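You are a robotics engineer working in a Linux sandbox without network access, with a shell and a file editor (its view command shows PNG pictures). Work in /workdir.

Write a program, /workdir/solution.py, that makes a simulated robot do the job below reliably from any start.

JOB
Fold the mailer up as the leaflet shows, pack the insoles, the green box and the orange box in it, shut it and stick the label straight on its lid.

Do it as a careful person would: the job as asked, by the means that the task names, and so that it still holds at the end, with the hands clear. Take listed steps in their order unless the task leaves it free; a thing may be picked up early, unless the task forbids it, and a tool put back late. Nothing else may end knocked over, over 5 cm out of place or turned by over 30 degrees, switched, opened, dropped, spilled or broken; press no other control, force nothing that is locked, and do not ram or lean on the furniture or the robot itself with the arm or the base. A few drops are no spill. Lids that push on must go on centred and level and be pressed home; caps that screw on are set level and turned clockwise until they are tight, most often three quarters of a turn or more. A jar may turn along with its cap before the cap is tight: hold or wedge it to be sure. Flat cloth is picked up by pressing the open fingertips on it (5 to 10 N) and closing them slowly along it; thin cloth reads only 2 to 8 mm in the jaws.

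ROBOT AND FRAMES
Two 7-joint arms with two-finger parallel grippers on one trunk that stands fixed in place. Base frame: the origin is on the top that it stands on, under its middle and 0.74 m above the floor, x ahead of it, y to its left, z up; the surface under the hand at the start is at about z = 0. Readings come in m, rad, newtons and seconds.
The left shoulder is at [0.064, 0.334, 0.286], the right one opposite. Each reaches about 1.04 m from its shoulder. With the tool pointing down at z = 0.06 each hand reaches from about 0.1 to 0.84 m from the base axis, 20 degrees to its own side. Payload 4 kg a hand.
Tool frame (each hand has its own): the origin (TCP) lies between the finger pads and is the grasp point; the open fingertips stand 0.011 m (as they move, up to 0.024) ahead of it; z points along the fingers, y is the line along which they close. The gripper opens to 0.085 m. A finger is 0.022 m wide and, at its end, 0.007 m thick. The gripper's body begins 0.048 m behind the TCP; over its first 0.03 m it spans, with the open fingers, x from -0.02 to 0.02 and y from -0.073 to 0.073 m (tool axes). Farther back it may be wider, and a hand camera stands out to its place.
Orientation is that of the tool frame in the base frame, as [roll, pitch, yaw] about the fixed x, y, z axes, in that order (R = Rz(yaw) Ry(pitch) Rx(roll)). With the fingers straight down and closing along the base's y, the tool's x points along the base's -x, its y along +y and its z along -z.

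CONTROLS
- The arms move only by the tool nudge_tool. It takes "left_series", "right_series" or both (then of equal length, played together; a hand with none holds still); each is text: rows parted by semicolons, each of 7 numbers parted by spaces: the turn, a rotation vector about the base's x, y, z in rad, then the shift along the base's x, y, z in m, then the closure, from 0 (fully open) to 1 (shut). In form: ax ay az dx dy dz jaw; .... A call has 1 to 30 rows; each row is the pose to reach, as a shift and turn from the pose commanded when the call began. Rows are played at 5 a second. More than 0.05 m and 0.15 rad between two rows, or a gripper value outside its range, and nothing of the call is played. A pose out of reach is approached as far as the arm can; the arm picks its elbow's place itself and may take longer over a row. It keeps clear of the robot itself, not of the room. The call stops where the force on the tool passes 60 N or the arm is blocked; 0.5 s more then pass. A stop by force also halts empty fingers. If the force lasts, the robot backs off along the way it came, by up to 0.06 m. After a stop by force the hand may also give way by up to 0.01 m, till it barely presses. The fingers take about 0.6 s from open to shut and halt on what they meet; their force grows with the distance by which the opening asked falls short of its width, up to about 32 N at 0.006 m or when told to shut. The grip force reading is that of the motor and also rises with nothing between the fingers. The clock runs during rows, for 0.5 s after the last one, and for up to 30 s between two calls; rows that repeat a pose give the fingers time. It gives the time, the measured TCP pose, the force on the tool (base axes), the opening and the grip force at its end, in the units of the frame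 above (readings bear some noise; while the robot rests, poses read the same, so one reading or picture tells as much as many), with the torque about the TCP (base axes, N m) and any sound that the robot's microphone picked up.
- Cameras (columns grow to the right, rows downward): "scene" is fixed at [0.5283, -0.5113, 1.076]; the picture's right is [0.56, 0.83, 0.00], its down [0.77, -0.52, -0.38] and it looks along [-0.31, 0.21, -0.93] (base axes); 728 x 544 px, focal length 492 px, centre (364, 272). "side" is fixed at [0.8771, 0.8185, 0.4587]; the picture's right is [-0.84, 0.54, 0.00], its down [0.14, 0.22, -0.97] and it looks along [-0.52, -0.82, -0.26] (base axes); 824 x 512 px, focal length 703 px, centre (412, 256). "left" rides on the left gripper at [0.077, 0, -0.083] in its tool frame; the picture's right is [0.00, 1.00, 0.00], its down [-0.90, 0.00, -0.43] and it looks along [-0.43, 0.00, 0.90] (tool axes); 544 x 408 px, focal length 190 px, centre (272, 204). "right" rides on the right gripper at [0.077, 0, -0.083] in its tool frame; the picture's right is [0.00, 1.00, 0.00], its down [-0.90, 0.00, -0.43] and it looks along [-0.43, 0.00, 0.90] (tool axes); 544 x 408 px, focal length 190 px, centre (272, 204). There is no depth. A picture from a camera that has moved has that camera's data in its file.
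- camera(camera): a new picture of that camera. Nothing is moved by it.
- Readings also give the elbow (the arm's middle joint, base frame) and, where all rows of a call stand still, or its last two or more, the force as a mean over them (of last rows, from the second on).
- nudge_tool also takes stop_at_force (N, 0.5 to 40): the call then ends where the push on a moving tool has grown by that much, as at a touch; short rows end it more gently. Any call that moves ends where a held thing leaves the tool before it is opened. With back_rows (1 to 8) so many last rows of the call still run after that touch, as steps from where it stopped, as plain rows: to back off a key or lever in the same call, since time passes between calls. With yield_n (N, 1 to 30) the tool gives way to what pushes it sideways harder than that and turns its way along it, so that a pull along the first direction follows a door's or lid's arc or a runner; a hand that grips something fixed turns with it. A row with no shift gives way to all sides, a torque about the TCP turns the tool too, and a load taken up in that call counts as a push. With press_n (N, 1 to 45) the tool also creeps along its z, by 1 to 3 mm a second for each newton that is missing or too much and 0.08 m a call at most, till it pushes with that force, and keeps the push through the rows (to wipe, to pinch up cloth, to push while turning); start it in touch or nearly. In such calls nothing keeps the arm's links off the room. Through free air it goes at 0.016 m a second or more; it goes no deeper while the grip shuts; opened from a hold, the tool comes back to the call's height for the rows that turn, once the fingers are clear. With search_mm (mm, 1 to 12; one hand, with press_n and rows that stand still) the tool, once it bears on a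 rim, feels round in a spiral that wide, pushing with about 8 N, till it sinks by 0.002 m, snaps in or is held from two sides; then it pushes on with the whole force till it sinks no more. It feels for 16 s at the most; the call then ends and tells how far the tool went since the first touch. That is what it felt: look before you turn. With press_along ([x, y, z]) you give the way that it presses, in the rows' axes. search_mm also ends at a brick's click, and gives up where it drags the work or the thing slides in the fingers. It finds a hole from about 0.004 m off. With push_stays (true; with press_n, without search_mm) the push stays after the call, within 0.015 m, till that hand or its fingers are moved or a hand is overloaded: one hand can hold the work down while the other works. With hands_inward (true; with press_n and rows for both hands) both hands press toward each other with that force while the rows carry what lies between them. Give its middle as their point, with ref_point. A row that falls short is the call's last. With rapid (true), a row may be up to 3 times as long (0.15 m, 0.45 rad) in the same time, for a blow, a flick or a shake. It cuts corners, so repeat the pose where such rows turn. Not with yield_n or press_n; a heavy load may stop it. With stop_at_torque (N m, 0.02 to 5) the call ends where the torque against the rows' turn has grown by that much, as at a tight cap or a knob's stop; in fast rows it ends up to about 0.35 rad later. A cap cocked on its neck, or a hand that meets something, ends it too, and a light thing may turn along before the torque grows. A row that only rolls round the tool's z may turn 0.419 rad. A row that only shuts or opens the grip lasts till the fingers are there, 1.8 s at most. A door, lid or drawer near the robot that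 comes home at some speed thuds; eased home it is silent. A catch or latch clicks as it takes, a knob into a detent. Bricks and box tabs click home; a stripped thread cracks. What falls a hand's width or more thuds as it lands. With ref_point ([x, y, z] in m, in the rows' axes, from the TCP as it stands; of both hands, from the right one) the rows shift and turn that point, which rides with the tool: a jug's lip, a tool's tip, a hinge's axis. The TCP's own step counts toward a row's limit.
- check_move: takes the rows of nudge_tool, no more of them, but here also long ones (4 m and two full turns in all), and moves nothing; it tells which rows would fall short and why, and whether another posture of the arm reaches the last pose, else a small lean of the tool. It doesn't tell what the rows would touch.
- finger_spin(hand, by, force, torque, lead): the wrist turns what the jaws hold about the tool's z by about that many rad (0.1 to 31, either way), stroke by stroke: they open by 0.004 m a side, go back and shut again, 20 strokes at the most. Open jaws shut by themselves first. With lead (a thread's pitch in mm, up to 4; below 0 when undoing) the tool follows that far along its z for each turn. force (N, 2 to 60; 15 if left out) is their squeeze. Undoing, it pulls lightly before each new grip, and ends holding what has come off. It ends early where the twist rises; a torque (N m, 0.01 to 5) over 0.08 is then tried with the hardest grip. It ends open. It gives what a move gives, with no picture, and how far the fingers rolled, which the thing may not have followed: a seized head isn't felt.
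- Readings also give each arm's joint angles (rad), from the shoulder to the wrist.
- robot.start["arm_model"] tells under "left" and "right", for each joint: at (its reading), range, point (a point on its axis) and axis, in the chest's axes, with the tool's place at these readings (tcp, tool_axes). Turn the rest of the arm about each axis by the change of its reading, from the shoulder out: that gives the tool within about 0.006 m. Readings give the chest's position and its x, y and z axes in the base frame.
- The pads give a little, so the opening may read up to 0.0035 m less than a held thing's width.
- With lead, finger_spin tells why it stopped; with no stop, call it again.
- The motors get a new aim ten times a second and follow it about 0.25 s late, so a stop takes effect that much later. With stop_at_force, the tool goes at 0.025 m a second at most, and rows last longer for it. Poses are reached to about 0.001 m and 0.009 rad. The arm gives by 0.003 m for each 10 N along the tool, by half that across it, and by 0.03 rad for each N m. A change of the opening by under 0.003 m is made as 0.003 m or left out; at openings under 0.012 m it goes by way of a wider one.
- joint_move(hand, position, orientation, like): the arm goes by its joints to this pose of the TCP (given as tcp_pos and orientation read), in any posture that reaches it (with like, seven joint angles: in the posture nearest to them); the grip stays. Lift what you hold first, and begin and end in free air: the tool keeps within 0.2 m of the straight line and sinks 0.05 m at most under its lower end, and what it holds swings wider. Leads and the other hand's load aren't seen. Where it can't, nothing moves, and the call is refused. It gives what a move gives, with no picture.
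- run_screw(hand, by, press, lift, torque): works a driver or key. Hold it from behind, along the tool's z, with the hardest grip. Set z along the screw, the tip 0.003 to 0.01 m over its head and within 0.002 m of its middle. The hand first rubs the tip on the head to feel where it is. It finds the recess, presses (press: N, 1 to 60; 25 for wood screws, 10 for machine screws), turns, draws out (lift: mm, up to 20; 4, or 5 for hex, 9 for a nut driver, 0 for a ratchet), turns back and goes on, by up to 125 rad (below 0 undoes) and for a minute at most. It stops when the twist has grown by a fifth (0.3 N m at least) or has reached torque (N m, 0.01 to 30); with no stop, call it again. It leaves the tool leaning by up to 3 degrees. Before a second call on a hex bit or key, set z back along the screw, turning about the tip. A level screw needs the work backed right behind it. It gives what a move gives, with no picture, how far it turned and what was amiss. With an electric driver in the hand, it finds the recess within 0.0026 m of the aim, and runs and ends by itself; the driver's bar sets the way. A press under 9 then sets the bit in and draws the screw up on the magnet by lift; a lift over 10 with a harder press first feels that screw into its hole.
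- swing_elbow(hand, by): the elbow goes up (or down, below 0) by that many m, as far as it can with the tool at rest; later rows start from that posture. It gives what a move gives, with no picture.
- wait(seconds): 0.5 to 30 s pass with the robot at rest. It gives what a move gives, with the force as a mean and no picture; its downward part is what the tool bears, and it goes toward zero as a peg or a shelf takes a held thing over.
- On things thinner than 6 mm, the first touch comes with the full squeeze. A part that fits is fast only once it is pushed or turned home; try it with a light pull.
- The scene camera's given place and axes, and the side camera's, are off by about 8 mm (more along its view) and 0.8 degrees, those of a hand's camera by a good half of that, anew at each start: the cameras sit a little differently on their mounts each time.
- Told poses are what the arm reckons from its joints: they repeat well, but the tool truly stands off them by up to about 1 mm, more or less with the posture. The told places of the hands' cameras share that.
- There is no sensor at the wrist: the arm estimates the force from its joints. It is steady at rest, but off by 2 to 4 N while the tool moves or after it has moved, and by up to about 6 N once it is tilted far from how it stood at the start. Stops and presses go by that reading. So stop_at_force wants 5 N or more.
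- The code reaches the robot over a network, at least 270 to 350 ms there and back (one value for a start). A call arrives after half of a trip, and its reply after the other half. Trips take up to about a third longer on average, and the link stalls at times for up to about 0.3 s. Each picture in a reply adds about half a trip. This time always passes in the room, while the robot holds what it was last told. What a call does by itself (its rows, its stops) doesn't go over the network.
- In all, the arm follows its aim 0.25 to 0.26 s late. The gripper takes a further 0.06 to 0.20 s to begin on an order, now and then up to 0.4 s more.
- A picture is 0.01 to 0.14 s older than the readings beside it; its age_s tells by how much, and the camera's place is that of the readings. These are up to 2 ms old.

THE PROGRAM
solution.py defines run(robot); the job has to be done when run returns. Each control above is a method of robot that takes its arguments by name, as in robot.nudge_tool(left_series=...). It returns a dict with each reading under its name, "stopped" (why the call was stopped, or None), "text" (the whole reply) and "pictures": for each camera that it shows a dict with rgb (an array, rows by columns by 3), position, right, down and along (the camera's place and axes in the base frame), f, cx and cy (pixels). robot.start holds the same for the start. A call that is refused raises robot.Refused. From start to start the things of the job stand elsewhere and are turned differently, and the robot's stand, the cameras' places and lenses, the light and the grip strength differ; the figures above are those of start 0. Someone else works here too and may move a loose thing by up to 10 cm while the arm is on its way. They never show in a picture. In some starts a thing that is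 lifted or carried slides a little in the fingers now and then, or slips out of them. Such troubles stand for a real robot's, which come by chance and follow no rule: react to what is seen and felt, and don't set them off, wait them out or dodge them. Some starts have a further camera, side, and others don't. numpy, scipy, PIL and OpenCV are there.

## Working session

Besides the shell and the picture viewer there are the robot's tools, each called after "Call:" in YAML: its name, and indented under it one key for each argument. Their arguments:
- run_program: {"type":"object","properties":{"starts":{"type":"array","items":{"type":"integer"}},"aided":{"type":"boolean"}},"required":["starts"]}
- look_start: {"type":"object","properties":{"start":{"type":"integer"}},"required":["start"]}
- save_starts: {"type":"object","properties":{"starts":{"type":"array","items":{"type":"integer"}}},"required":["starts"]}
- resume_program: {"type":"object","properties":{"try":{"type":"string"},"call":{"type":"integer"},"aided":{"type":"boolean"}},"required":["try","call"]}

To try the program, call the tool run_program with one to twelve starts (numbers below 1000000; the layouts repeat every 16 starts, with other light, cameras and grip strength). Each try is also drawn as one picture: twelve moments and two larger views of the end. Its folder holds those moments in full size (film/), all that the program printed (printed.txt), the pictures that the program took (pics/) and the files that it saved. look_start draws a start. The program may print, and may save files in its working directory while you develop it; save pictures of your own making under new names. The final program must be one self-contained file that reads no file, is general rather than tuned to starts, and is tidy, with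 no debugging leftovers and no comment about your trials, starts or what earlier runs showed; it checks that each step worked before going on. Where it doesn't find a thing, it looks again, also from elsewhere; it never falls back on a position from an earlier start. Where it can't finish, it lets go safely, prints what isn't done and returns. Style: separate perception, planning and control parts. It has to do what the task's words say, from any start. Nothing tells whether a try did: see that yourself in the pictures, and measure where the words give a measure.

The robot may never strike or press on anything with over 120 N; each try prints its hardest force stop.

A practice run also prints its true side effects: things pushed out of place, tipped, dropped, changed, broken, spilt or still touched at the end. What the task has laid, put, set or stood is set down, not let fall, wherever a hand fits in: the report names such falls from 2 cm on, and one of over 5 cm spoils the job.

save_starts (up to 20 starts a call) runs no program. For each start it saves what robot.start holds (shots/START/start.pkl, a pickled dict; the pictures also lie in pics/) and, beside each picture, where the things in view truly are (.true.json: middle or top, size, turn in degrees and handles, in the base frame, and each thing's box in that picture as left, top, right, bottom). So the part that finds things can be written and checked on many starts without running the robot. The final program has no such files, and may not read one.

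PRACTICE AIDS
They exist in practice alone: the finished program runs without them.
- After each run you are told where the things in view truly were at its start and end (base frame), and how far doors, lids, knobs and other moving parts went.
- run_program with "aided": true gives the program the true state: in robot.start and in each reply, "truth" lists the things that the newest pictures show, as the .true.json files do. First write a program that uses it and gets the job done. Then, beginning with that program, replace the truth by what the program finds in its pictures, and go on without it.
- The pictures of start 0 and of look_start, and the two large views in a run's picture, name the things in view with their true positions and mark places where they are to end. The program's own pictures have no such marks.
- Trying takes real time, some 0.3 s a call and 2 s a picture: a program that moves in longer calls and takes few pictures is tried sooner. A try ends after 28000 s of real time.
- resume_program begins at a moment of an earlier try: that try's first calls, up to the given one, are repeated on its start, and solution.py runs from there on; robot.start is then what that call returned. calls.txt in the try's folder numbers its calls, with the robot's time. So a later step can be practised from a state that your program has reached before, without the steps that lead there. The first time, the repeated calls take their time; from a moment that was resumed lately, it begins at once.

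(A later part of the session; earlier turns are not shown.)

```bash
cd /workdir && cat src/a_geom.py src/b_kin.py src/e_rig.py
```

```text
import itertools

import cv2
import numpy as np
from scipy import ndimage, optimize
from scipy.spatial.transform import Rotation

# =====================================================================================
# Geometry
# =====================================================================================

HANDS = ("left", "right")
X, Y, Z = np.eye(3)
rad, deg = np.radians, np.degrees


class Trouble(Exception):
    """A step that did not work and could not be put right."""


def vec(*values):
    return np.array(values, float)


def mm(*values):
    return vec(*values) / 1000


def unit(v):
    return np.asarray(v, float) / np.linalg.norm(v)


def wrap(angle, period=2 * np.pi):
    return (angle + period / 2) % period - period / 2


def turn(axis, angle):
    """The matrix of a turn about a unit axis."""
    x, y, z = axis
    k = np.array([[0, -z, y], [z, 0, -x], [-y, x, 0]])
    return np.eye(3) + np.sin(angle) * k + (1 - np.cos(angle)) * k @ k


def turn_between(start, end):
    return Rotation.from_matrix(end @ start.T).as_rotvec()


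def other(hand):
    return "left" if hand == "right" else "right"


class Place:
    """Where a thing lies on the bench: its middle and its turn about the vertical."""

    def __init__(self, x, y, yaw):
        self.origin = vec(x, y, 0)
        self.yaw = wrap(yaw)
        self.axes = turn(Z, yaw)

    def __repr__(self):
        return f"({self.origin[0]:.4f}, {self.origin[1]:.4f}, {deg(self.yaw):.1f} deg)"

    def to_base(self, points):
        return np.asarray(points) @ self.axes.T + self.origin

    def to_own(self, points):
        return (np.asarray(points) - self.origin) @ self.axes

    def carry(self, way):
        """A hand's way, given in the thing's own frame, in the base frame."""
        return [Pose(self.to_base(p.tip), self.axes @ p.axes, p.gap) if isinstance(p, Pose) else p for p in way]


ROW_TIME = 0.2
FULL_GAP = 0.085
PAD_HALF_WIDTH = 0.011
PAD_THICKNESS = 0.0075


def finger_reach(gap):
    """How far the fingertips stand ahead of the TCP: they swing on links."""
    return np.sqrt(0.0575 ** 2 - (max(gap, 0) / 2 - 0.0057) ** 2) - 0.0332


class Pose:
    """A hand: the point between its fingertips, its tool axes (columns) and its opening."""

    def __init__(self, tip, axes, gap=0.0):
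        self.tip, self.axes, self.gap = np.asarray(tip, float), axes, gap

    @classmethod
    def from_tcp(cls, tcp, axes, gap):
        return cls(tcp + axes[:, 2] * finger_reach(gap), axes, gap)

    @property
    def tcp(self):
        return self.tip - self.axes[:, 2] * finger_reach(self.gap)

    def shifted(self, by):
        return Pose(self.tip + by, self.axes, self.gap)

    def backed(self, distance):
        return self.shifted(-distance * self.axes[:, 2])

    def at_height(self, z):
        return self.shifted((z - self.tip[2]) * Z)

    def opened(self, gap):
        return Pose(self.tip, self.axes, gap)

    def toward(self, end, share):
        swing = Rotation.from_rotvec(share * turn_between(self.axes, end.axes)).as_matrix()
        return Pose(self.tip + share * (end.tip - self.tip), swing @ self.axes,
                    self.gap + share * (end.gap - self.gap))

    def steps_to(self, end, step, twist):
        return max(1, int(np.ceil(max(np.linalg.norm(end.tcp - self.tcp) / step,
                                      np.linalg.norm(end.tip - self.tip) / step,
                                      np.linalg.norm(turn_between(self.axes, end.axes)) / twist) - 1e-6)))


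def leaning(toward_x, toward_y, camera):
    """Tool axes with the fingers down, the wrist leaning by so many degrees toward x and y,
    and the camera on the given side."""
    z = -unit(vec(np.tan(rad(toward_x)), np.tan(rad(toward_y)), 1))
    x = unit(camera - z * (camera @ z))
    return np.column_stack([x, np.cross(z, x), z])




def rows_along(start, way, speed):
    """One pose a row along a way: a list of poses, in which a number sets the speed from there on."""
    rows = []
    for goal in way:
        if not isinstance(goal, Pose):
            speed = goal
            continue
        steps = start.steps_to(goal, speed * ROW_TIME, 0.145)
        rows += [start.toward(goal, (k + 1) / steps) for k in range(steps)]
        start = goal
    return rows


NEAREST_WRIST = 0.25


class Arm:
    """The kinematics of one arm, from the model that the robot gives."""

    def __init__(self, model, chest):
        self.limits = np.array(model["range"])
        self.zero = np.array(model["at"])
        self.points = np.array(model["point"]) + chest
        self.axes = np.array([unit(a) for a in model["axis"]])
        self.tcp = np.array(model["tcp"]) + chest
        self.tool = Rotation.from_matrix(np.array(model["tool_axes"]).T).as_matrix()
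        self.tcp, self.tool, self.points, self.axes = self.forward(np.zeros(7))
        self.zero = np.zeros(7)
        self.signs = np.sign(self.axes.sum(axis=1))
        self.shoulder = vec(*self.points[0, :2], self.points[1, 2])
        self.upper, self.lower, self.hand = np.diff([*self.points[1::2, 2], self.tcp[2]])

    def forward(self, joints):
        """The TCP, the tool axes, and a point and the axis of each joint."""
        axes, shift, points, directions = np.eye(3), np.zeros(3), [], []
        for point, axis, angle in zip(self.points, self.axes, joints - self.zero):
            points.append(axes @ point + shift)
            directions.append(axes @ axis)
            axes = axes @ turn(axis, angle)
            shift = points[-1] - axes @ point
        return axes @ self.tcp + shift, axes @ self.tool, np.array(points), np.array(directions)

    def wrist(self, pose):
        return pose.tcp - self.hand * pose.axes[:, 2]

    def posture(self, pose, swivel):
        """The joints and the elbow for a pose with the elbow swung out by an angle; None if out of reach."""
        reach = self.wrist(pose) - self.shoulder
        length = np.linalg.norm(reach)
        bend = (length ** 2 - self.upper ** 2 - self.lower ** 2) / (2 * self.upper * self.lower)
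        if abs(bend) > 0.999:
            return None
        line = reach / length
        along = (self.upper ** 2 - self.lower ** 2 + length ** 2) / (2 * length)
        elbow = along * line + np.sqrt(self.upper ** 2 - along ** 2) * (turn(line, swivel) @ unit(Z - line * line[2]))
        angles = [np.arctan2(elbow[1], elbow[0]), np.arccos(np.clip(elbow[2] / self.upper, -1, 1))]
        frame = turn(Z, angles[0]) @ turn(Y, angles[1])
        forearm = frame.T @ (reach - elbow)
        angles += [np.arctan2(forearm[1], forearm[0]), np.arccos(bend)]
        rest = (frame @ turn(Z, angles[2]) @ turn(Y, angles[3])).T @ pose.axes @ self.tool.T
        angles += [np.arctan2(rest[1, 2], rest[0, 2]), np.arccos(np.clip(rest[2, 2], -1, 1)),
                   np.arctan2(rest[2, 1], -rest[2, 0])]
        return np.array(angles) * self.signs, self.shoulder + elbow

    def follow(self, joints, pose):
        """The joints after a short straight move to a pose, made with the least joint motion."""
        for _ in range(3):
            tcp, tool, points, axes = self.forward(joints)
            jacobian = np.vstack([np.cross(axes, tcp - points).T, axes.T])
            error = np.concatenate([pose.tcp - tcp, turn_between(tool, pose.axes)])
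            joints = joints + jacobian.T @ np.linalg.solve(jacobian @ jacobian.T + 1e-4 * np.eye(6), error)
        return joints



    def roll(self, pose):
        """How far the camera is turned from facing away from the shoulder; the wrist cannot pass half a turn."""
        outward = self.wrist(pose) - self.shoulder
        upright = Rotation.align_vectors([-Z], [pose.axes[:, 2]])[0].apply(pose.axes[:, 0])
        return wrap(np.arctan2(upright[1], upright[0]) - np.arctan2(outward[1], outward[0]))

    def slack(self, pose):
        """By how much the wrist is farther from the shoulder than the folded elbow demands."""
        return np.linalg.norm(self.wrist(pose) - self.shoulder) - NEAREST_WRIST

    def free_way(self, start, end, speed):
        """Rows through free air that roll the wrist the possible way round and keep it off the shoulder."""
        middle = start.toward(end, 0.5)
        if abs(wrap(self.roll(middle) - (self.roll(start) + self.roll(end)) / 2)) > np.pi / 2:
            middle = Pose(middle.tip, middle.axes @ turn(Z, np.pi), middle.gap)
        rows = rows_along(start, [middle, end], 0.85 * speed)
        for k, pose in enumerate(rows[:-1]):
            outward = self.wrist(pose) - self.shoulder
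            needed = np.sqrt(max((NEAREST_WRIST + 0.01) ** 2 - outward[2] ** 2, 0.18 ** 2))
            outward[2] = 0
            rows[k] = pose.shifted(unit(outward) * max(0, needed - np.linalg.norm(outward)))
        return rows_along(start, rows, speed)


# =====================================================================================
# Control
# =====================================================================================

MAX_ROWS = 30


class Rig:
    """The two arms: moves from pose to pose, and the newest readings."""

    def __init__(self, robot):
        self.robot = robot
        self.reading = robot.start
        chest = vec(*robot.start["chest position"])
        self.arms = {hand: Arm(robot.start["arm_model"][hand], chest) for hand in HANDS}
        self.aim = {hand: self.pose(hand) for hand in HANDS}

    def read(self, hand, name):
        return np.array(self.reading[f"{hand}_{name}"], float)

    def pose(self, hand):
        axes = Rotation.from_euler("xyz", self.read(hand, "orientation")).as_matrix()
        return Pose.from_tcp(self.read(hand, "tcp_pos"), axes, min(self.read(hand, "width"), FULL_GAP))

    def settle(self, hand):
        """Takes the measured pose for the commanded one; right for a hand that bears on nothing."""
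        now = self.pose(hand)
        self.aim[hand] = Pose.from_tcp(now.tcp, now.axes, self.aim[hand].gap)

    def look(self, camera):
        return self.robot.camera(camera=camera)["pictures"][camera]

    def wait(self, seconds):
        self.reading = self.robot.wait(seconds=seconds)

    def play(self, rows, **options):
        """Plays lists of poses, one pose a row. Returns why the robot stopped, or None."""
        count = max(map(len, rows.values()))
        rows = {hand: poses + poses[-1:] * (count - len(poses)) for hand, poses in rows.items()}
        for first in range(0, count, MAX_ROWS):
            part = {hand: poses[first:first + MAX_ROWS] for hand, poses in rows.items()}
            series = {f"{hand}_series": "; ".join(self.row(hand, pose) for pose in poses)
                      for hand, poses in part.items()}
            self.reading = self.robot.nudge_tool(**series, **options)
            stopped = self.reading["stopped"] or ("out of reach" if " short" in self.reading["text"] else None)
            for hand, poses in part.items():
                self.aim[hand] = poses[-1]
            if stopped:
                for hand in HANDS if self.reading["stopped"] else part:
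                    self.settle(hand)
                return stopped
        return None

    def row(self, hand, pose):
        aim = self.aim[hand]
        closure = np.clip(1 - pose.gap / FULL_GAP, 0, 1)
        return " ".join(f"{v:.5f}" for v in (*turn_between(aim.axes, pose.axes), *(pose.tcp - aim.tcp), closure))

    def move(self, hand, way, speed=0.24, **options):
        """Moves a hand through poses; a number among them sets the speed from there on."""
        return self.play({hand: rows_along(self.aim[hand], way, speed)}, **options)

    def travel(self, **ways):
        """Moves one hand or both through free air."""
        rows = {}
        for hand, way in ways.items():
            stops = [self.aim[hand], *way]
            rows[hand] = [row for start, end in zip(stops, way) for row in self.arms[hand].free_way(start, end, 0.245)]
        stopped = self.play(rows)
        for hand in ways:
            self.settle(hand)
        if stopped:
            raise Trouble(f"a move through free air was stopped: {stopped}")

    def repose(self, hand, pose, swivel):
        """Goes to a pose by the joints, with the elbow swung forward by an angle."""
        postures = [self.arms[hand].posture(pose, sign * swivel) for sign in (1, -1)]
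        joints = max(postures, key=lambda posture: posture[1][0])[0]
        self.reading = self.robot.joint_move(
            hand=hand, position=pose.tcp.tolist(), like=joints.tolist(),
            orientation=Rotation.from_matrix(pose.axes).as_euler("xyz").tolist())
        self.settle(hand)

    def raise_elbow(self, hand):
        self.reading = self.robot.swing_elbow(hand=hand, by=0.3)
        self.settle(hand)
```

```bash
cd /workdir && cat dev/x2.py dev/x3.py dev/lib1.py dev/b.py
```

```text
CARD=0.003
def at(x,y,z,axes,gap=0): return Pose(mm(x,y,z),axes,gap/1000)
def corner_offset(axes,direction):
    """From the middle of the shut fingertips to their edge that leads in a direction."""
    pull=direction@axes[:,:2]
    return axes[:,:2]@(np.where(abs(pull)>0.02,np.sign(pull),0)*[PAD_HALF_WIDTH,PAD_THICKNESS])
def edge_lift(hinge,out,length,axes,push,upto):
    half=-corner_offset(axes,-out)@out
    low=-corner_offset(axes,-Z)[2]
    foot=hinge+out*half+Z*(low-0.001)
    way=[Pose(foot+out*(length+0.008)+0.03*Z,axes),0.1,Pose(foot+out*(length+0.006)+0.008*Z,axes),0.03,Pose(foot+out*(length+0.004),axes)]
    way+=[Pose(foot+out*(length-push),axes)]*2
    for a in rad(np.arange(5,upto+1,5)):
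        way+=[length*0.45,Pose(foot+(length-push)*(out*np.cos(a)+Z*np.sin(a)),axes)]
    way+=[0.12,way[-1].shifted(0.03*(out*np.cos(a)+Z*np.sin(a)))]
    return way
def against(hinge,out,up,radius,angle,axes):
    """shut fingertips behind a panel"""
    a=rad(angle); ahead=up*np.cos(a)-out*np.sin(a)
    point=hinge+radius*(out*np.cos(a)+up*np.sin(a))-ahead*CARD/2
    offset=corner_offset(axes,ahead); side=np.cross(out,up)
    return Pose(point-offset+side*(side@offset),axes)
class Job:
    def __init__(self,robot):
        self.s=Spy(robot); self.rig=self.s.attach(Rig(self.s)); self.locate()
    def locate(self,cam=None):
        if cam: self.rig.look(cam)
        if type(self.s.r).__name__!='Mock' or not hasattr(self,'M'): self.M=self.s.place()
    def travel(self,**ways): self.rig.travel(**{h:self.M.carry(w) for h,w in ways.items()})
    def stroke(self,hand,way,speed=0.1):
        stopped=self.rig.move(hand,self.M.carry(way),speed)
        if stopped and 'left the tool' in stopped: return self.stroke(hand,way[-1:],speed)
        if stopped: raise Trouble(stopped)
    def own(self,hand):
        a=self.rig.aim[hand]; return Pose(self.M.to_own(a.tip),self.M.axes.T@a.axes,a.gap)
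    def hold(self,hand,pose,force):
        touch=pose.shifted((abs(pose.axes[2,0])*PAD_HALF_WIDTH+0.001)*Z); sink=force/3300
        press=-Z-0.5*pose.axes[:,2]*[1,1,0]
        self.stroke(hand,[0.2,touch.shifted(0.012*Z),0.04,touch,touch.shifted(sink*press)])
        felt=self.rig.read(hand,'force')[2]
        if felt<force-4: self.stroke(hand,[touch.shifted(min(sink*force/max(felt,1),force/1600)*press)],0.04)
    def crease(self,hand,pose):
        self.stroke(hand,[pose.shifted(-0.004*Z)],0.05)
        lag=self.M.to_own(self.rig.pose(hand).tip)-pose.tip
        self.stroke(hand,[pose.shifted(-0.004*Z-1.3*lag*Z)],0.05)
        self.rig.wait(6)
    def up(self,hand,z): return self.own(hand).at_height(z)
    def front(self):
        H=at(20,28,3,leaning(35,0,-Y)); hinge=mm(22,-49,0)
        lift=edge_lift(hinge,-Y,0.06,leaning(0,0,-Y),0.008,60)
        self.travel(left=[H.at_height(0.15),H.at_height(0.03)],right=[lift[0].at_height(0.12).shifted(mm(-100,-30,0)),lift[0]])
        self.locate('side'); self.hold('left',H,26)
        self.stroke('right',lift)
        W=leaning(-5,-35,-Y); W1=leaning(0,-20,-Y); hinge=mm(-25,-49,1.5)
        self.stroke('right',[0.2,at(-25,-135,45,W1),at(-25,-130,8,W1),0.08,at(-25,-110,10,W1),at(-25,-95,22,W1)]+[against(hinge,-Y,Z,r,a,W) for a,r in((60,.045),(90,.045),(115,.050),(128,.054),(135,.054))])
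        self.crease('right',against(hinge,-Y,Z,.054,135,W).shifted(mm(0,2,-14)))
        self.stroke('right',[against(hinge,-Y,Z,.05,a,W) for a in(120,90,70)]+[0.2,at(-60,-130,100,W)])
    def shift(self,goal):
        G=at(40,-55,38,leaning(0,-7,-X),40)
        self.travel(left=[self.up('left',0.1),G.at_height(0.1)],right=[at(-220,-130,120,leaning(-10,-20,-Y))])
        self.locate()
        self.stroke('left',[0.15,G,G.opened(0.02),G.opened(0),G.opened(0)])
        self.M=goal
        self.stroke('left',[G.opened(0)]); self.stroke('left',[G,G,0.2,G.at_height(0.1)])
        self.locate('side')
    def back0(self):
        self.rig.repose('left',self.M.carry([at(30,120,120,leaning(0,0,-Y))])[0],0.8)
    def back(self):
        H=at(0,140,3,leaning(0,-35,-Y))
        W=leaning(0,0,-Y)
        lift=edge_lift(mm(0,205,0),Y,0.054,W,0.007,60)
        self.travel(left=[lift[0]],right=[H.at_height(0.03)])
        self.hold('right',H,32); self.locate()
        self.stroke('left',lift[:-2]); self.stroke('left',lift[-2:])
    def unhold(self,hand):
        self.stroke(hand,[0.06,self.own(hand).shifted(0.022*Z+0.011*self.own(hand).axes[:,2]*[1,1,0])]); self.rig.settle(hand)
    def back2(self):
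        W=leaning(0,0,-Y); H=at(-182,-10,3,leaning(-22,-15,-Y))
        self.unhold('right')
        self.travel(right=[at(-60,0,40,leaning(-10,-20,-Y)),H.at_height(0.03)]); self.hold('right',H,34); self.locate()
        def chain(a): r=np.interp(a,[1.5,5.5,16,30,45,60,140],[204,202.5,200,197.5,195,194,197]); return at(-30,49+11+r*np.cos(rad(a)),r*np.sin(rad(a)),W)
        self.stroke('left',[at(-30,272,45,W),at(-30,272,6,W),0.05,chain(1.5),chain(5.5),0.1,chain(16)])
        self.stroke('left',[chain(30),chain(45)])
        self.stroke('left',[chain(60),chain(75),chain(90)])
        self.stroke('left',[chain(105),chain(120),chain(132),chain(143)])
        def on(r,a): return against(mm(-30,49,1.5),Y,Z,r/1000,a,W)
        self.stroke('left',[on(160,132),on(54,132),on(54,135)],0.15)
        self.crease('left',on(54,135).shifted(mm(0,-2,-15))); self.rig.look('side')
        self.stroke('left',[0.1,on(54,132),0.2,on(160,130)]+[chain(a) for a in(125,110,95,85)]+[at(0,100,240,W)],0.2)
    def lift_side(self,s):
        worker='left' if s>0 else 'right'; holder=other(worker)
        H=at(s*118,-5,3,leaning(-s*35,-12,-Y)); W=leaning(0,-10 if s<0 else 0,-Y)
        lift=edge_lift(mm(s*161,0,0),s*X,0.061,W,0.007,60)
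        self.travel(**{worker:[lift[0].at_height(0.12),lift[0]],holder:[H.at_height(0.09).shifted(mm(-s*100,-30,0)),H.at_height(0.03)]})
        self.hold(holder,H,32); self.locate('side')
        self.stroke(worker,lift[:-2]); self.stroke(worker,lift[-2:]); self.unhold(holder)
    def clear(self):
        self.unhold('right'); W=leaning(0,0,-Y)
        self.travel(left=[at(100,-100,250,W),at(220,-100,150,W)],right=[self.up('right',0.09)])
    def clamp(self,s):
        holder='right' if s>0 else 'left'
        H=at(-s*45,-49,3,leaning(-s*25,0,s*X),34)
        self.travel(**{holder:[self.up(holder,0.1),H.at_height(0.1)]})
        for hand in HANDS: self.rig.raise_elbow(hand)
        self.stroke(holder,[0.15,H.at_height(0.03),H.at_height(0.02).opened(0.013),0.04,H.at_height(0.004).opened(0.013)]+[H.at_height(0.004).opened(0)]*2)
        self.locate('side')
    def ears(self,s):
        worker='left' if s>0 else 'right'
        def sweep(e,lean,z,last):
            way=[at(s*127,e*y,30,leaning(s*45,lean,-Y)) for y in(86,24)]
            for a in(50,75,100,120,last-12,last):
                W=leaning(s*np.interp(a,[25,75],[45,31]),lean,-Y)
                ahead=-e*Y*np.cos(rad(a))-s*X*np.sin(rad(a)); along=s*X*np.cos(rad(a))-e*Y*np.sin(rad(a))
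                way.append(Pose(mm(s*90,e*49,np.interp(a,[25,90],[30,z]))+0.031*along-ahead*(CARD/2+corner_offset(W,ahead)@ahead),W))
            return way
        front=sweep(-1,0,20,168); back=sweep(1,-24,14,162)
        self.travel(**{worker:[back[0].at_height(0.07).shifted(mm(s*40,0,0))]})
        self.stroke(worker,back+back[-1:]*10)
        self.stroke(worker,back[-2:-5:-1]+[at(s*125,15,28,back[3].axes),at(s*150,0,45,back[2].axes)],0.15)
        self.locate(); self.travel(**{worker:[at(s*155,-86,35,front[0].axes)]})
        self.stroke(worker,front+front[-1:]*10)
        self.stroke(worker,front[-2:-5:-1]+[at(s*125,-15,28,front[3].axes),at(s*160,-10,70,front[2].axes)],0.15)
    def nudge(self,s):
        worker='left' if s>0 else 'right'; W=leaning(s*20,-18,-Y)
        self.travel(**{worker:[at(s*165,10,122,W),at(s*160,100,122,W),at(s*120,100,122,W)]})
        self.stroke(worker,[at(s*120,85,122,W),0.04,at(s*120,56,122,W),at(s*120,56,122,W),at(s*120,70,122,W),0.15,at(s*165,75,122,W)]); self.locate('side')
    def roll(self,s):
        worker='left' if s>0 else 'right'
        def Q(x,z,lean,gap):
            W=leaning(s*lean,-10,-Y); out=W[:,1]*np.sign(W[0,1]*s)
            return Pose(mm(s*x,-3,z)+out*gap/2000,W,gap/1000)
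        def polar(*ar): return [Q(96+r*np.cos(rad(a)),-1+r*np.sin(rad(a)),35,0) for a,r in ar]
        self.travel(**{worker:[Q(243,48,35,0),Q(238,8,35,0)]})
        self.stroke(worker,polar((3,116),(11,111),(26,109),(45,108),(62,108),(78,108))+[0.15]+polar((60,108),(40,106),(30,98),(32,79)),0.09)
        self.stroke(worker,polar((50,78),(70,78),(85,78),(96,78)),0.08); self.rig.look('side')
        for way in ([(83,76,35,18),(79,68,25,18),(78,62,15,18)],[(78,57,8,18)],[(78,52,3,18)],[(78,44,0,18)],[(78,32,0,18)],[(81,32,0,15)]):
            self.stroke(worker,[Q(*b) for b in way],0.03)
        p=Q(83.5,32,0,12)
        self.stroke(worker,[p.opened(0)]*2); self.rig.look(other(worker))
        self.stroke(worker,[p.opened(0.04)]*2+[p.opened(0.04).shifted(0.08*Z)])
def run(robot):
    j=Job(robot)
    try: exec(DO)
    except Trouble as e: print('TROUBLE',e)
    j.s.show('end')
def t1(j,s=1):
    worker='left'
    def Q(x,z,lean,gap):
        W=leaning(s*lean,-10,-Y); out=W[:,1]*np.sign(W[0,1]*s)
        return Pose(mm(s*x,-3,z)+out*gap/2000,W,gap/1000)
    for way in ([(100,80,35,0),(100,80,35,22),(100,80,35,22)],[(88,75.5,35,22),(81.5,74,33,22),(75.7,68.8,25,22),(73,60.7,12,22),(73,51,3,22),(73,45,-2,22),(75,40,-14,22)],[(87,39,-14,0)]*3,[(87,39,-11,0),(87,39.5,-8,0),(87.5,40,-5,0)],[(88,40,-2,0),(89,40.5,1,0),(89,41,4,0)],[(89.5,41,0,0)],[(90,40,-4,0),(91,39,-8,0)],[(92,38,-12,0),(92.5,37,-16,0)],[(92.5,32,-16,0)]):
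        j.stroke(worker,[Q(*b) for b in way],0.03)
    p=Q(83.5,42,0,12)
    j.stroke(worker,[j.own(worker).opened(0.04)]*2+[p.opened(0.04).shifted(0.08*Z)])

import json, pickle, time, sys
np.set_printoptions(precision=4, suppress=True, linewidth=200)
PIV={'right inner wall':(161,0),'right wall top':(154,0),'right outer wall':(93,0),'left inner wall':(-161,0),'left wall top':(-154,0),'left outer wall':(-93,0),'front wall':(0,-49),'back wall':(0,49),'lid':(0,110),'tuck flap':(0,205),'right front ear':(90,-80),'right back ear':(90,80),'left front ear':(-90,-80),'left back ear':(-90,80)}
ABBR={'front wall':'F','back wall':'B','lid':'L','tuck flap':'K'}
for _s,_a in(('right','+'),('left','-')):
    ABBR.update({f'{_s} front ear':'Ef'+_a,f'{_s} back ear':'Eb'+_a,f'{_s} outer wall':'O'+_a,f'{_s} wall top':'T'+_a,f'{_s} inner wall':'I'+_a,f'{_s} lid wing':'W'+_a})
class Spy:
    """wraps robot: keeps truth, logs"""
    def __init__(s,robot):
        s.r=robot; s.truth={}; s.Refused=robot.Refused; s.n=RESUME_N; s.fresh=set(); s.rig=None; s.pending=None; s.shown={}; s.extra=lambda:None; s.states={}; s.state=pickle.loads(RESUME) if RESUME else None
        st=dict(robot.start)
        if 'left_width' not in st: st.update(robot.wait(seconds=0.5)); s.n+=1
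        st.setdefault('arm_model',ARM_MODEL); s.start=st; s.note(st,'start')
    def note(s,rep,name):
        if 'left_width' in rep: s.last=rep
        T=rep.get('truth') or []
        if isinstance(T,dict): T=T.get('things',[])
        if T: s.fresh={t['name'] for t in T}
        for t in T: s.truth[t['name']]=t
        with open('log.jsonl','a') as f: f.write(json.dumps(dict({k:v for k,v in rep.items() if k not in('pictures','arm_model')},call=name,n=s.n),default=str)+'\n')
        tx=rep.get('text','')
        if name!='start':
            if rep.get('stopped'): print('  STOP',s.n,rep['stopped'][:160])
            for line in tx.split('\n'):
                if any(w in line.lower() for w in(' short','sound','click','thud','heard')): print('  TXT',s.n,line[:260])
    def __getattr__(s,name):
        f=getattr(s.r,name)
        def call(**k):
            s.flush(); s.save(); s.n+=1; rep=f(**k); s.note(rep,name)
            if name!='camera':
                fr=sys._getframe(1); N=[]
                while fr:
                    if fr.f_code.co_name=='run': break
                    if fr.f_code.co_name not in('play','move','wait','stroke'): N.append(fr.f_code.co_name)
                    fr=fr.f_back
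                s.pending=N[0] if N else name
            return rep
        return call
    def attach(s,rig):
        s.rig=rig
        if s.state:
            rig.aim={h:Pose(*a) for h,a in s.state['aim'].items()}
            if type(s.r).__name__=='Mock':
                for h,a in rig.aim.items(): s.r.st.update({h+'_tcp_pos':list(a.tcp),h+'_orientation':list(Rotation.from_matrix(a.axes).as_euler('xyz')),h+'_width':a.gap,h+'_joint angles':RESUME_J[h]})
                s.r.st['truth']=list(s.state['truth'].values()); s.truth={}; s.fresh=set()
            s.truth={**s.state['truth'],**s.truth}
        return rig
    def flush(s):
        if s.pending: s.show(s.pending,auto=True)
    def save(s):
        if s.rig:
            with open('states.pkl','ab') as f: pickle.dump((s.n,dict(aim={h:(a.tip,a.axes,a.gap) for h,a in s.rig.aim.items()},truth=s.truth,extra=s.extra())),f)
    def place(s):
        m=s.truth['mailer']; A=[(0,0)];B=[m['centre'][:2]]
        for n,p in PIV.items():
            t=s.truth.get('mailer '+n)
            if t and t['name'] in s.fresh and abs(t['pivot'][2]-0.002)<0.004: A.append(vec(*p)/1000);B.append(t['pivot'][:2])
        if len(A)<4: return Place(*m['centre'][:2],rad(m['yaw']))
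        A=np.array(A,float)@[1,1j];B=np.array(B)@[1,1j]
        a=np.angle(((B-B.mean())*np.conj(A-A.mean())).sum()); c=B.mean()-A.mean()*np.exp(1j*a)
        return Place(c.real,c.imag,a)
    def ang(s,a):
        return next(s.truth['mailer '+n]['now'] for n,b in ABBR.items() if b==a)
    def show(s,tag='',auto=False):
        rig=s.rig; s.save(); s.pending=None
        m=s.truth.get('mailer'); L=s.last; out=''
        if m:
            v=vec(*np.array(m['centre'])*1000,m['yaw'],m['tilt'])
            if not auto or np.abs(v-s.shown.get('M',0)).max()>1.1: out+="M(%.0f,%.0f,%.0f|%.0f|%.0f) "%tuple(v); s.shown['M']=v
        for n,a in ABBR.items():
            if 'mailer '+n in s.fresh:
                v=s.truth['mailer '+n]['now']
                if abs(v-(s.shown.get(a,0) if auto else 0))>1.5: out+=f"{a}={v:.0f} "; s.shown[a]=v
        R=turn(Z,rad(m['yaw'])) if m else np.eye(3)
        for h in HANDS:
            F=np.array(L[h+'_force'])@R
            if not auto or np.abs(F-s.shown.get(h,0)).max()>3.5:
                s.shown[h]=F
                if np.abs(F).max()>3.5: out+=f"|{h[0]} F({','.join('%.0f'%v for v in F)}) e({','.join('%.0f'%v for v in (np.array(L[h+'_tcp_pos'])-rig.aim[h].tcp)@R*1000)}) "
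            w=L[h+'_width']-rig.aim[h].gap
            if abs(w-s.shown.get(h+'w',0))>0.001: out+=f"|{h[0]} w{L[h+'_width']*1000:.1f} "; s.shown[h+'w']=w
        if out or not auto: print(f"[{s.n}] {tag} t{L['t']:.0f} "+out)
import json,sys,glob,pickle,subprocess,os
os.chdir('/workdir'); out=''.join(open(f).read() for f in sorted(glob.glob('src/[a-y]_*.py')))+open('dev/model.py').read()
res='RESUME_N=0; RESUME=None\n'; tail=''; st='0'
for a in sys.argv[1:]:
    if a[0]=='@':
        r,n=a[1:].split(':'); d=glob.glob(f'runs/{r}*' if '_' not in r else f'runs/{r}')[0]; S={}; st=str(int(d.split('start')[1])%16)
        with open(d+'/states.pkl','rb') as f:
            try:
                while 1: k,v=pickle.load(f); S[k]=v
            except EOFError: pass
        res=f'RESUME_N={n}; RESUME={pickle.dumps(S[int(n)])!r}\n'
        L=[l for l in map(json.loads,open(d+'/log.jsonl')) if l['n']<=int(n) and 'left_width' in l][-1]
        res+='RESUME_J=%r\n'%{h:L[h+'_joint angles'] for h in('left','right')}
    elif '=' in a: tail+=a+'\n'
    else: tail+=open(f'dev/{a}.py').read()
open('solution.py','w').write(out+res+open('dev/lib1.py').read()+tail)
os.system(f'python3 dev/mock.py {st} 2>&1 | tail -40 | cut -c1-200; date')
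```

```bash
cd /workdir && cat dev/mock.py dev/lay.py dev/vis.py dev/lg.py; cat runs/043_start0/printed.txt; tail -3 solution.py
```

```text
"""kinematic mock: only catches python errors and row-limit errors"""
import sys,pickle,runpy,io,contextlib,os,numpy as np
from scipy.spatial.transform import Rotation as R
from scipy.spatial.distance import cdist
NT=27
def cloud(p,q,j):
    h=(1-j)*.0425; tip=np.sqrt(.0575**2-(h-.0057)**2)-.0332; P=[]
    for d,x,y in((0,.011,h+.008),(.007,.011,h+.0127),(.02,.011,h+.018),(.038,.0195,h+.026),(.05,.0195,h+.0315),(.07,.0195,max(.048,h+.03)),(.088,.0195,.062+h*.2)):
        P+=[(a*x,b*y,tip-d) for a in(-1,0,1) for b in(-1,0,1)]
    for z in np.arange(-.05,-.33,-.02): P+=[((.0375 if z>-.12 else .044)*np.cos(a),(.0375 if z>-.12 else .044)*np.sin(a),z) for a in np.arange(12)*np.pi/6]
    P+=[(x,y,z) for x in(-.054,.06,.08,.10) for y in(-.02,0,.02) for z in(-.085,-.105,-.125)]+[(x,y,z) for x in(.06,.09) for y in(-.045,-.02,0,.02,.045) for z in(-.15,-.17)]
    return q.apply(P)+p
class Mock:
    class Refused(Exception): pass
    def __init__(s,n):
        import json
        s.start=pickle.load(open(f'/workdir/shots/{n}/start.pkl','rb')); T={}
        for c in('scene','side','left','right'):
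            for t in json.load(open(f'/workdir/shots/{n}/pics/000_{c}.true.json'))['things']: T[t['name']]=t
        s.start['truth']=list(T.values()); s.st=dict(s.start,text='',stopped=None); s.arms=G['Rig'](s).arms
    def who(s):
        f=sys._getframe(3); N=[]
        while f and f.f_code.co_name!='run':
            if f.f_code.co_name not in('play','move','stroke','travel','<module>'): N.append(f'{f.f_code.co_name}:{f.f_lineno}')
            f=f.f_back
        return N[:2]
    def nudge_tool(s,**k):
        C={h:[cloud(s.st[h+'_tcp_pos'],R.from_euler('xyz',s.st[h+'_orientation']),1-s.st[h+'_width']/.085)]*30 for h in('left','right')}
        for h in('left','right'):
            if h+'_series' in k:
                rows=np.array([[float(v) for v in r.split()] for r in k[h+'_series'].split(';')]); assert len(rows)<=30
                a=np.vstack([np.zeros(7),rows]); m=3 if k.get('rapid') else 1
                assert np.linalg.norm(np.diff(a[:,3:6],axis=0),axis=1).max()<=0.05*m
                assert (R.from_rotvec(a[1:,:3])*R.from_rotvec(a[:-1,:3]).inv()).magnitude().max()<=0.15*m
                P=s.st[h+'_tcp_pos']+rows[:,3:6]; Q=R.from_rotvec(rows[:,:3])*R.from_euler('xyz',s.st[h+'_orientation'])
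                d=np.linalg.norm(P-0.3095*Q.apply([0,0,1])-[0.06,0.33 if h=='left' else -0.33,0.286],axis=1)
                if d.min()<0.243 or d.max()>0.72: print('REACH',h,s.who(),d.min().round(3),d.max().round(3),file=sys.stderr)
                J=np.array(s.st[h+'_joint angles']); JJ=[]
                p0,q0=np.array(s.st[h+'_tcp_pos']),R.from_euler('xyz',s.st[h+'_orientation'])
                for p,q in zip(P,Q):
                    for u in(.25,.5,.75,1): J=s.arms[h].follow(J,G['Pose'].from_tcp(p0+u*(p-p0),(R.from_rotvec(u*(q*q0.inv()).as_rotvec())*q0).as_matrix(),0))
                    p0,q0=p,q; JJ.append(J)
                JJ=np.array(JJ); s.st[h+'_joint angles']=list(J); m=np.minimum(JJ-s.arms[h].limits[:,0],s.arms[h].limits[:,1]-JJ).min(0)
                if m.min()<0.02: print('JOINT',h,s.who(),'j',m.argmin()+1,m.min().round(2),'j6',abs(JJ[:,5]).min().round(2),file=sys.stderr)
                if os.environ.get('JV')==h: print(s.who()[:1],J.round(2),file=sys.stderr)
                C[h]=[cloud(p,q,j) for p,q,j in zip(P,Q,rows[:,6])]
                s.st[h+'_tcp_pos']=list(s.st[h+'_tcp_pos']+rows[-1,3:6]); s.st[h+'_width']=0.085*(1-rows[-1,6])
                s.st[h+'_orientation']=list((R.from_rotvec(rows[-1,:3])*R.from_euler('xyz',s.st[h+'_orientation'])).as_euler('xyz'))
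        d=min(cdist(a,b).min() for a,b in zip(*C.values())); z=min(a[:,2].min() for c in C.values() for a in [x[NT:] for x in c])
        if d<0.012 or z<-0.002: print('CLOSE',s.who(),d.round(3),z.round(3),file=sys.stderr)
        s.st['t']+=len(rows)*0.2+0.85; return dict(s.st)
    def joint_move(s,hand,position,orientation,like=None):
        s.st[hand+'_tcp_pos']=position; s.st[hand+'_orientation']=orientation; s.st[hand+'_joint angles']=like; s.st['t']+=4; return dict(s.st)
    def swing_elbow(s,hand,by):
        J=s.arms[hand].posture(G['Pose'].from_tcp(np.array(s.st[hand+'_tcp_pos']),R.from_euler('xyz',s.st[hand+'_orientation']).as_matrix(),0),0)[0]
        if s.st[hand+'_joint angles'][5]<0: print('FLIPPED',hand,file=sys.stderr)
        s.st[hand+'_joint angles']=list(J); s.st['t']+=3; return dict(s.st)
    def wait(s,seconds): s.st['t']+=seconds; return dict(s.st)
    def __getattr__(s,n): return lambda **k: dict(s.st)
os.chdir('/tmp'); G=runpy.run_path('/workdir/solution.py'); m=Mock(int(sys.argv[1]) if len(sys.argv)>1 else 0)
with contextlib.redirect_stdout(io.StringIO()): G['run'](m)
print('mock ok, t',round(m.st['t']))
import json,numpy as np,cv2
def things(n):
    T={}
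    for c in('scene','side','left','right'):
        for t in json.load(open(f'/workdir/shots/{n}/pics/000_{c}.true.json'))['things']: T[t['name']]=t
    return T
if __name__=='__main__':
  W=np.full((4*300,4*400,3),255,np.uint8)
  half=[(90,-109),(109,-106),(134,-91),(134,-52),(154,-50),(219,-43),(219,43),(154,50),(134,52),(134,91),(109,106),(82,112),(118,131),(133,151),(133,180),(82,197),(77,259)]
  out=np.array(half+[(-x,y) for x,y in half[::-1]])/1000
  for n in range(16):
    T=things(n); f=lambda k:(f"{T[k]['centre'][0]:.3f},{T[k]['centre'][1]:.3f},{T[k]['yaw']:.0f}" if k in T else '-')
    print(n,'M',f('mailer'),'feeder',f('label feeder'),'label',f('label'),'board',f('goods board'),[k for k in T if not any(w in k for w in('mailer','label','box','insoles','board'))])
    px=lambda P:np.int32(np.c_[n%4*400+230+P[:,1]*250,n//4*300+110+P[:,0]*250])
    for k,t in T.items():
        if 'size' in t and 'centre' in t:
            a=np.radians(t['yaw']); R=np.array([[np.cos(a),-np.sin(a)],[np.sin(a),np.cos(a)]])
            P=(out if k=='mailer' else np.array([[1,1],[1,-1],[-1,-1],[-1,1]])*np.array(t['size'][:2])/2)@R.T+t['centre'][:2]
            cv2.polylines(W,[px(P)],True,(0,0,200) if k=='mailer' else (0,0,0))
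    for c in((.06,.33),(.06,-.33),(0,0)): cv2.circle(W,tuple(px(np.array([c]))[0]),12,(200,0,0))
    cv2.putText(W,str(n),(n%4*400+5,n//4*300+20),0,0.6,(0,0,0))
  cv2.imwrite('v/a.png',W)
import numpy as np, cv2, json
def load(png):
    d=json.load(open(png[:-4]+'.json')); d={k:np.array(v) if isinstance(v,list) else v for k,v in d.items()}
    d['rgb']=cv2.imread(png)[:,:,::-1].copy(); return d
def proj(p,X):
    d=np.asarray(X,float)-p['position']; z=d@p['along']
    return np.stack([p['cx']+p['f']*(d@p['right'])/z,p['cy']+p['f']*(d@p['down'])/z],-1)
def ortho(p,c,yaw,xr,yr,res,z=0.003):
    xs=np.arange(xr[0],xr[1],res); ys=np.arange(yr[1],yr[0],-res); X,Y=np.meshgrid(xs,ys)
    W=np.stack([c[0]+X*np.cos(yaw)-Y*np.sin(yaw),c[1]+X*np.sin(yaw)+Y*np.cos(yaw),X*0+z],-1)
    uv=proj(p,W).astype(np.float32)-0.5
    return cv2.remap(p['rgb'],uv[...,0],uv[...,1],cv2.INTER_CUBIC)
import json,sys,glob,numpy as np
np.set_printoptions(precision=2,suppress=True,linewidth=200)
ABBR={'front wall':'F','back wall':'B','lid':'L','tuck flap':'K'}
for _s,_a in(('right','+'),('left','-')):
    ABBR.update({f'{_s} front ear':'Ef'+_a,f'{_s} back ear':'Eb'+_a,f'{_s} outer wall':'O'+_a,f'{_s} wall top':'T'+_a,f'{_s} inner wall':'I'+_a,f'{_s} lid wing':'W'+_a})
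d=glob.glob(f'/workdir/runs/{sys.argv[1]}*')[0]; lo,hi=map(int,sys.argv[2].split('-')); keys=sys.argv[3:]; M=None
for l in open(d+'/log.jsonl'):
    r=json.loads(l); T=r.get('truth') or []
    if isinstance(T,dict): T=T['things']
    T={t['name']:t for t in T}; M=T.get('mailer',M)
    if not lo<=r['n']<=hi: continue
    o=f"{r['n']} {r['call'][:5]} t{r.get('t',0):.0f} "
    for k in keys:
        if k in('l','r','lj','rj'):
            h={'l':'left','r':'right'}[k[0]]
            if h+'_tcp_pos' not in r: continue
            if k[1:]: o+=str(np.array(r[h+'_joint angles']))+' '; continue
            a=np.radians(M['yaw']); p=(np.array(r[h+'_tcp_pos'])-[*M['centre'][:2],0])*1000
            o+=f"{k}({p[0]*np.cos(a)+p[1]*np.sin(a):.0f},{-p[0]*np.sin(a)+p[1]*np.cos(a):.0f},{p[2]:.0f}) "
        for n,a in ABBR.items():
            if a==k and 'mailer '+n in T: o+=f"{a}={T['mailer '+n]['now']} "
    if o.count(' ')>3: print(o)
[61] t1 t161 M(284,-158,2|89|0) F=90 B=90 Ef+=92 Eb+=89 O+=84 T+=3 I+=27 Ef-=-9 |r F(0,-1,9) e(-0,0,3) |r w2.9 
[62] t1 t165 O+=90 T+=99 I+=52 |l F(3,1,6) e(0,-1,4) |l w23.7 
[63] t1 t167 Ef+=96 Eb+=96 T+=93 I+=68 |l F(7,2,16) e(1,-1,7) |l w19.5 
[64] t1 t169 T+=77 I+=90 |l F(6,1,12) e(0,-1,7) |l w14.3 
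[65] t1 t170 Ef+=90 Eb+=90 T+=66 I+=113 |l w9.9 
[66] t1 t171 T+=70 I+=110 |r F(-3,-1,13) e(-1,0,3) 
  TXT 67 heard: click
[67] t1 t172 T+=80 I+=100 |l w11.2 
[68] t1 t174 T+=94 I+=87 |l F(5,2,18) e(-1,-1,9) |l w13.5 
[69] t1 t175 |l F(7,3,26) e(-1,-1,14) 
[70] end t177 M(285,-158,2|89|0) F=90 B=90 K=21 O+=90 T+=92 I+=87 Ef-=-9 |l w40.0 |r F(-0,-2,11) e(0,-0,3) 
    p=Q(83.5,42,0,12)
    j.stroke(worker,[j.own(worker).opened(0.04)]*2+[p.opened(0.04).shifted(0.08*Z)])
DO="t1(j)"
```

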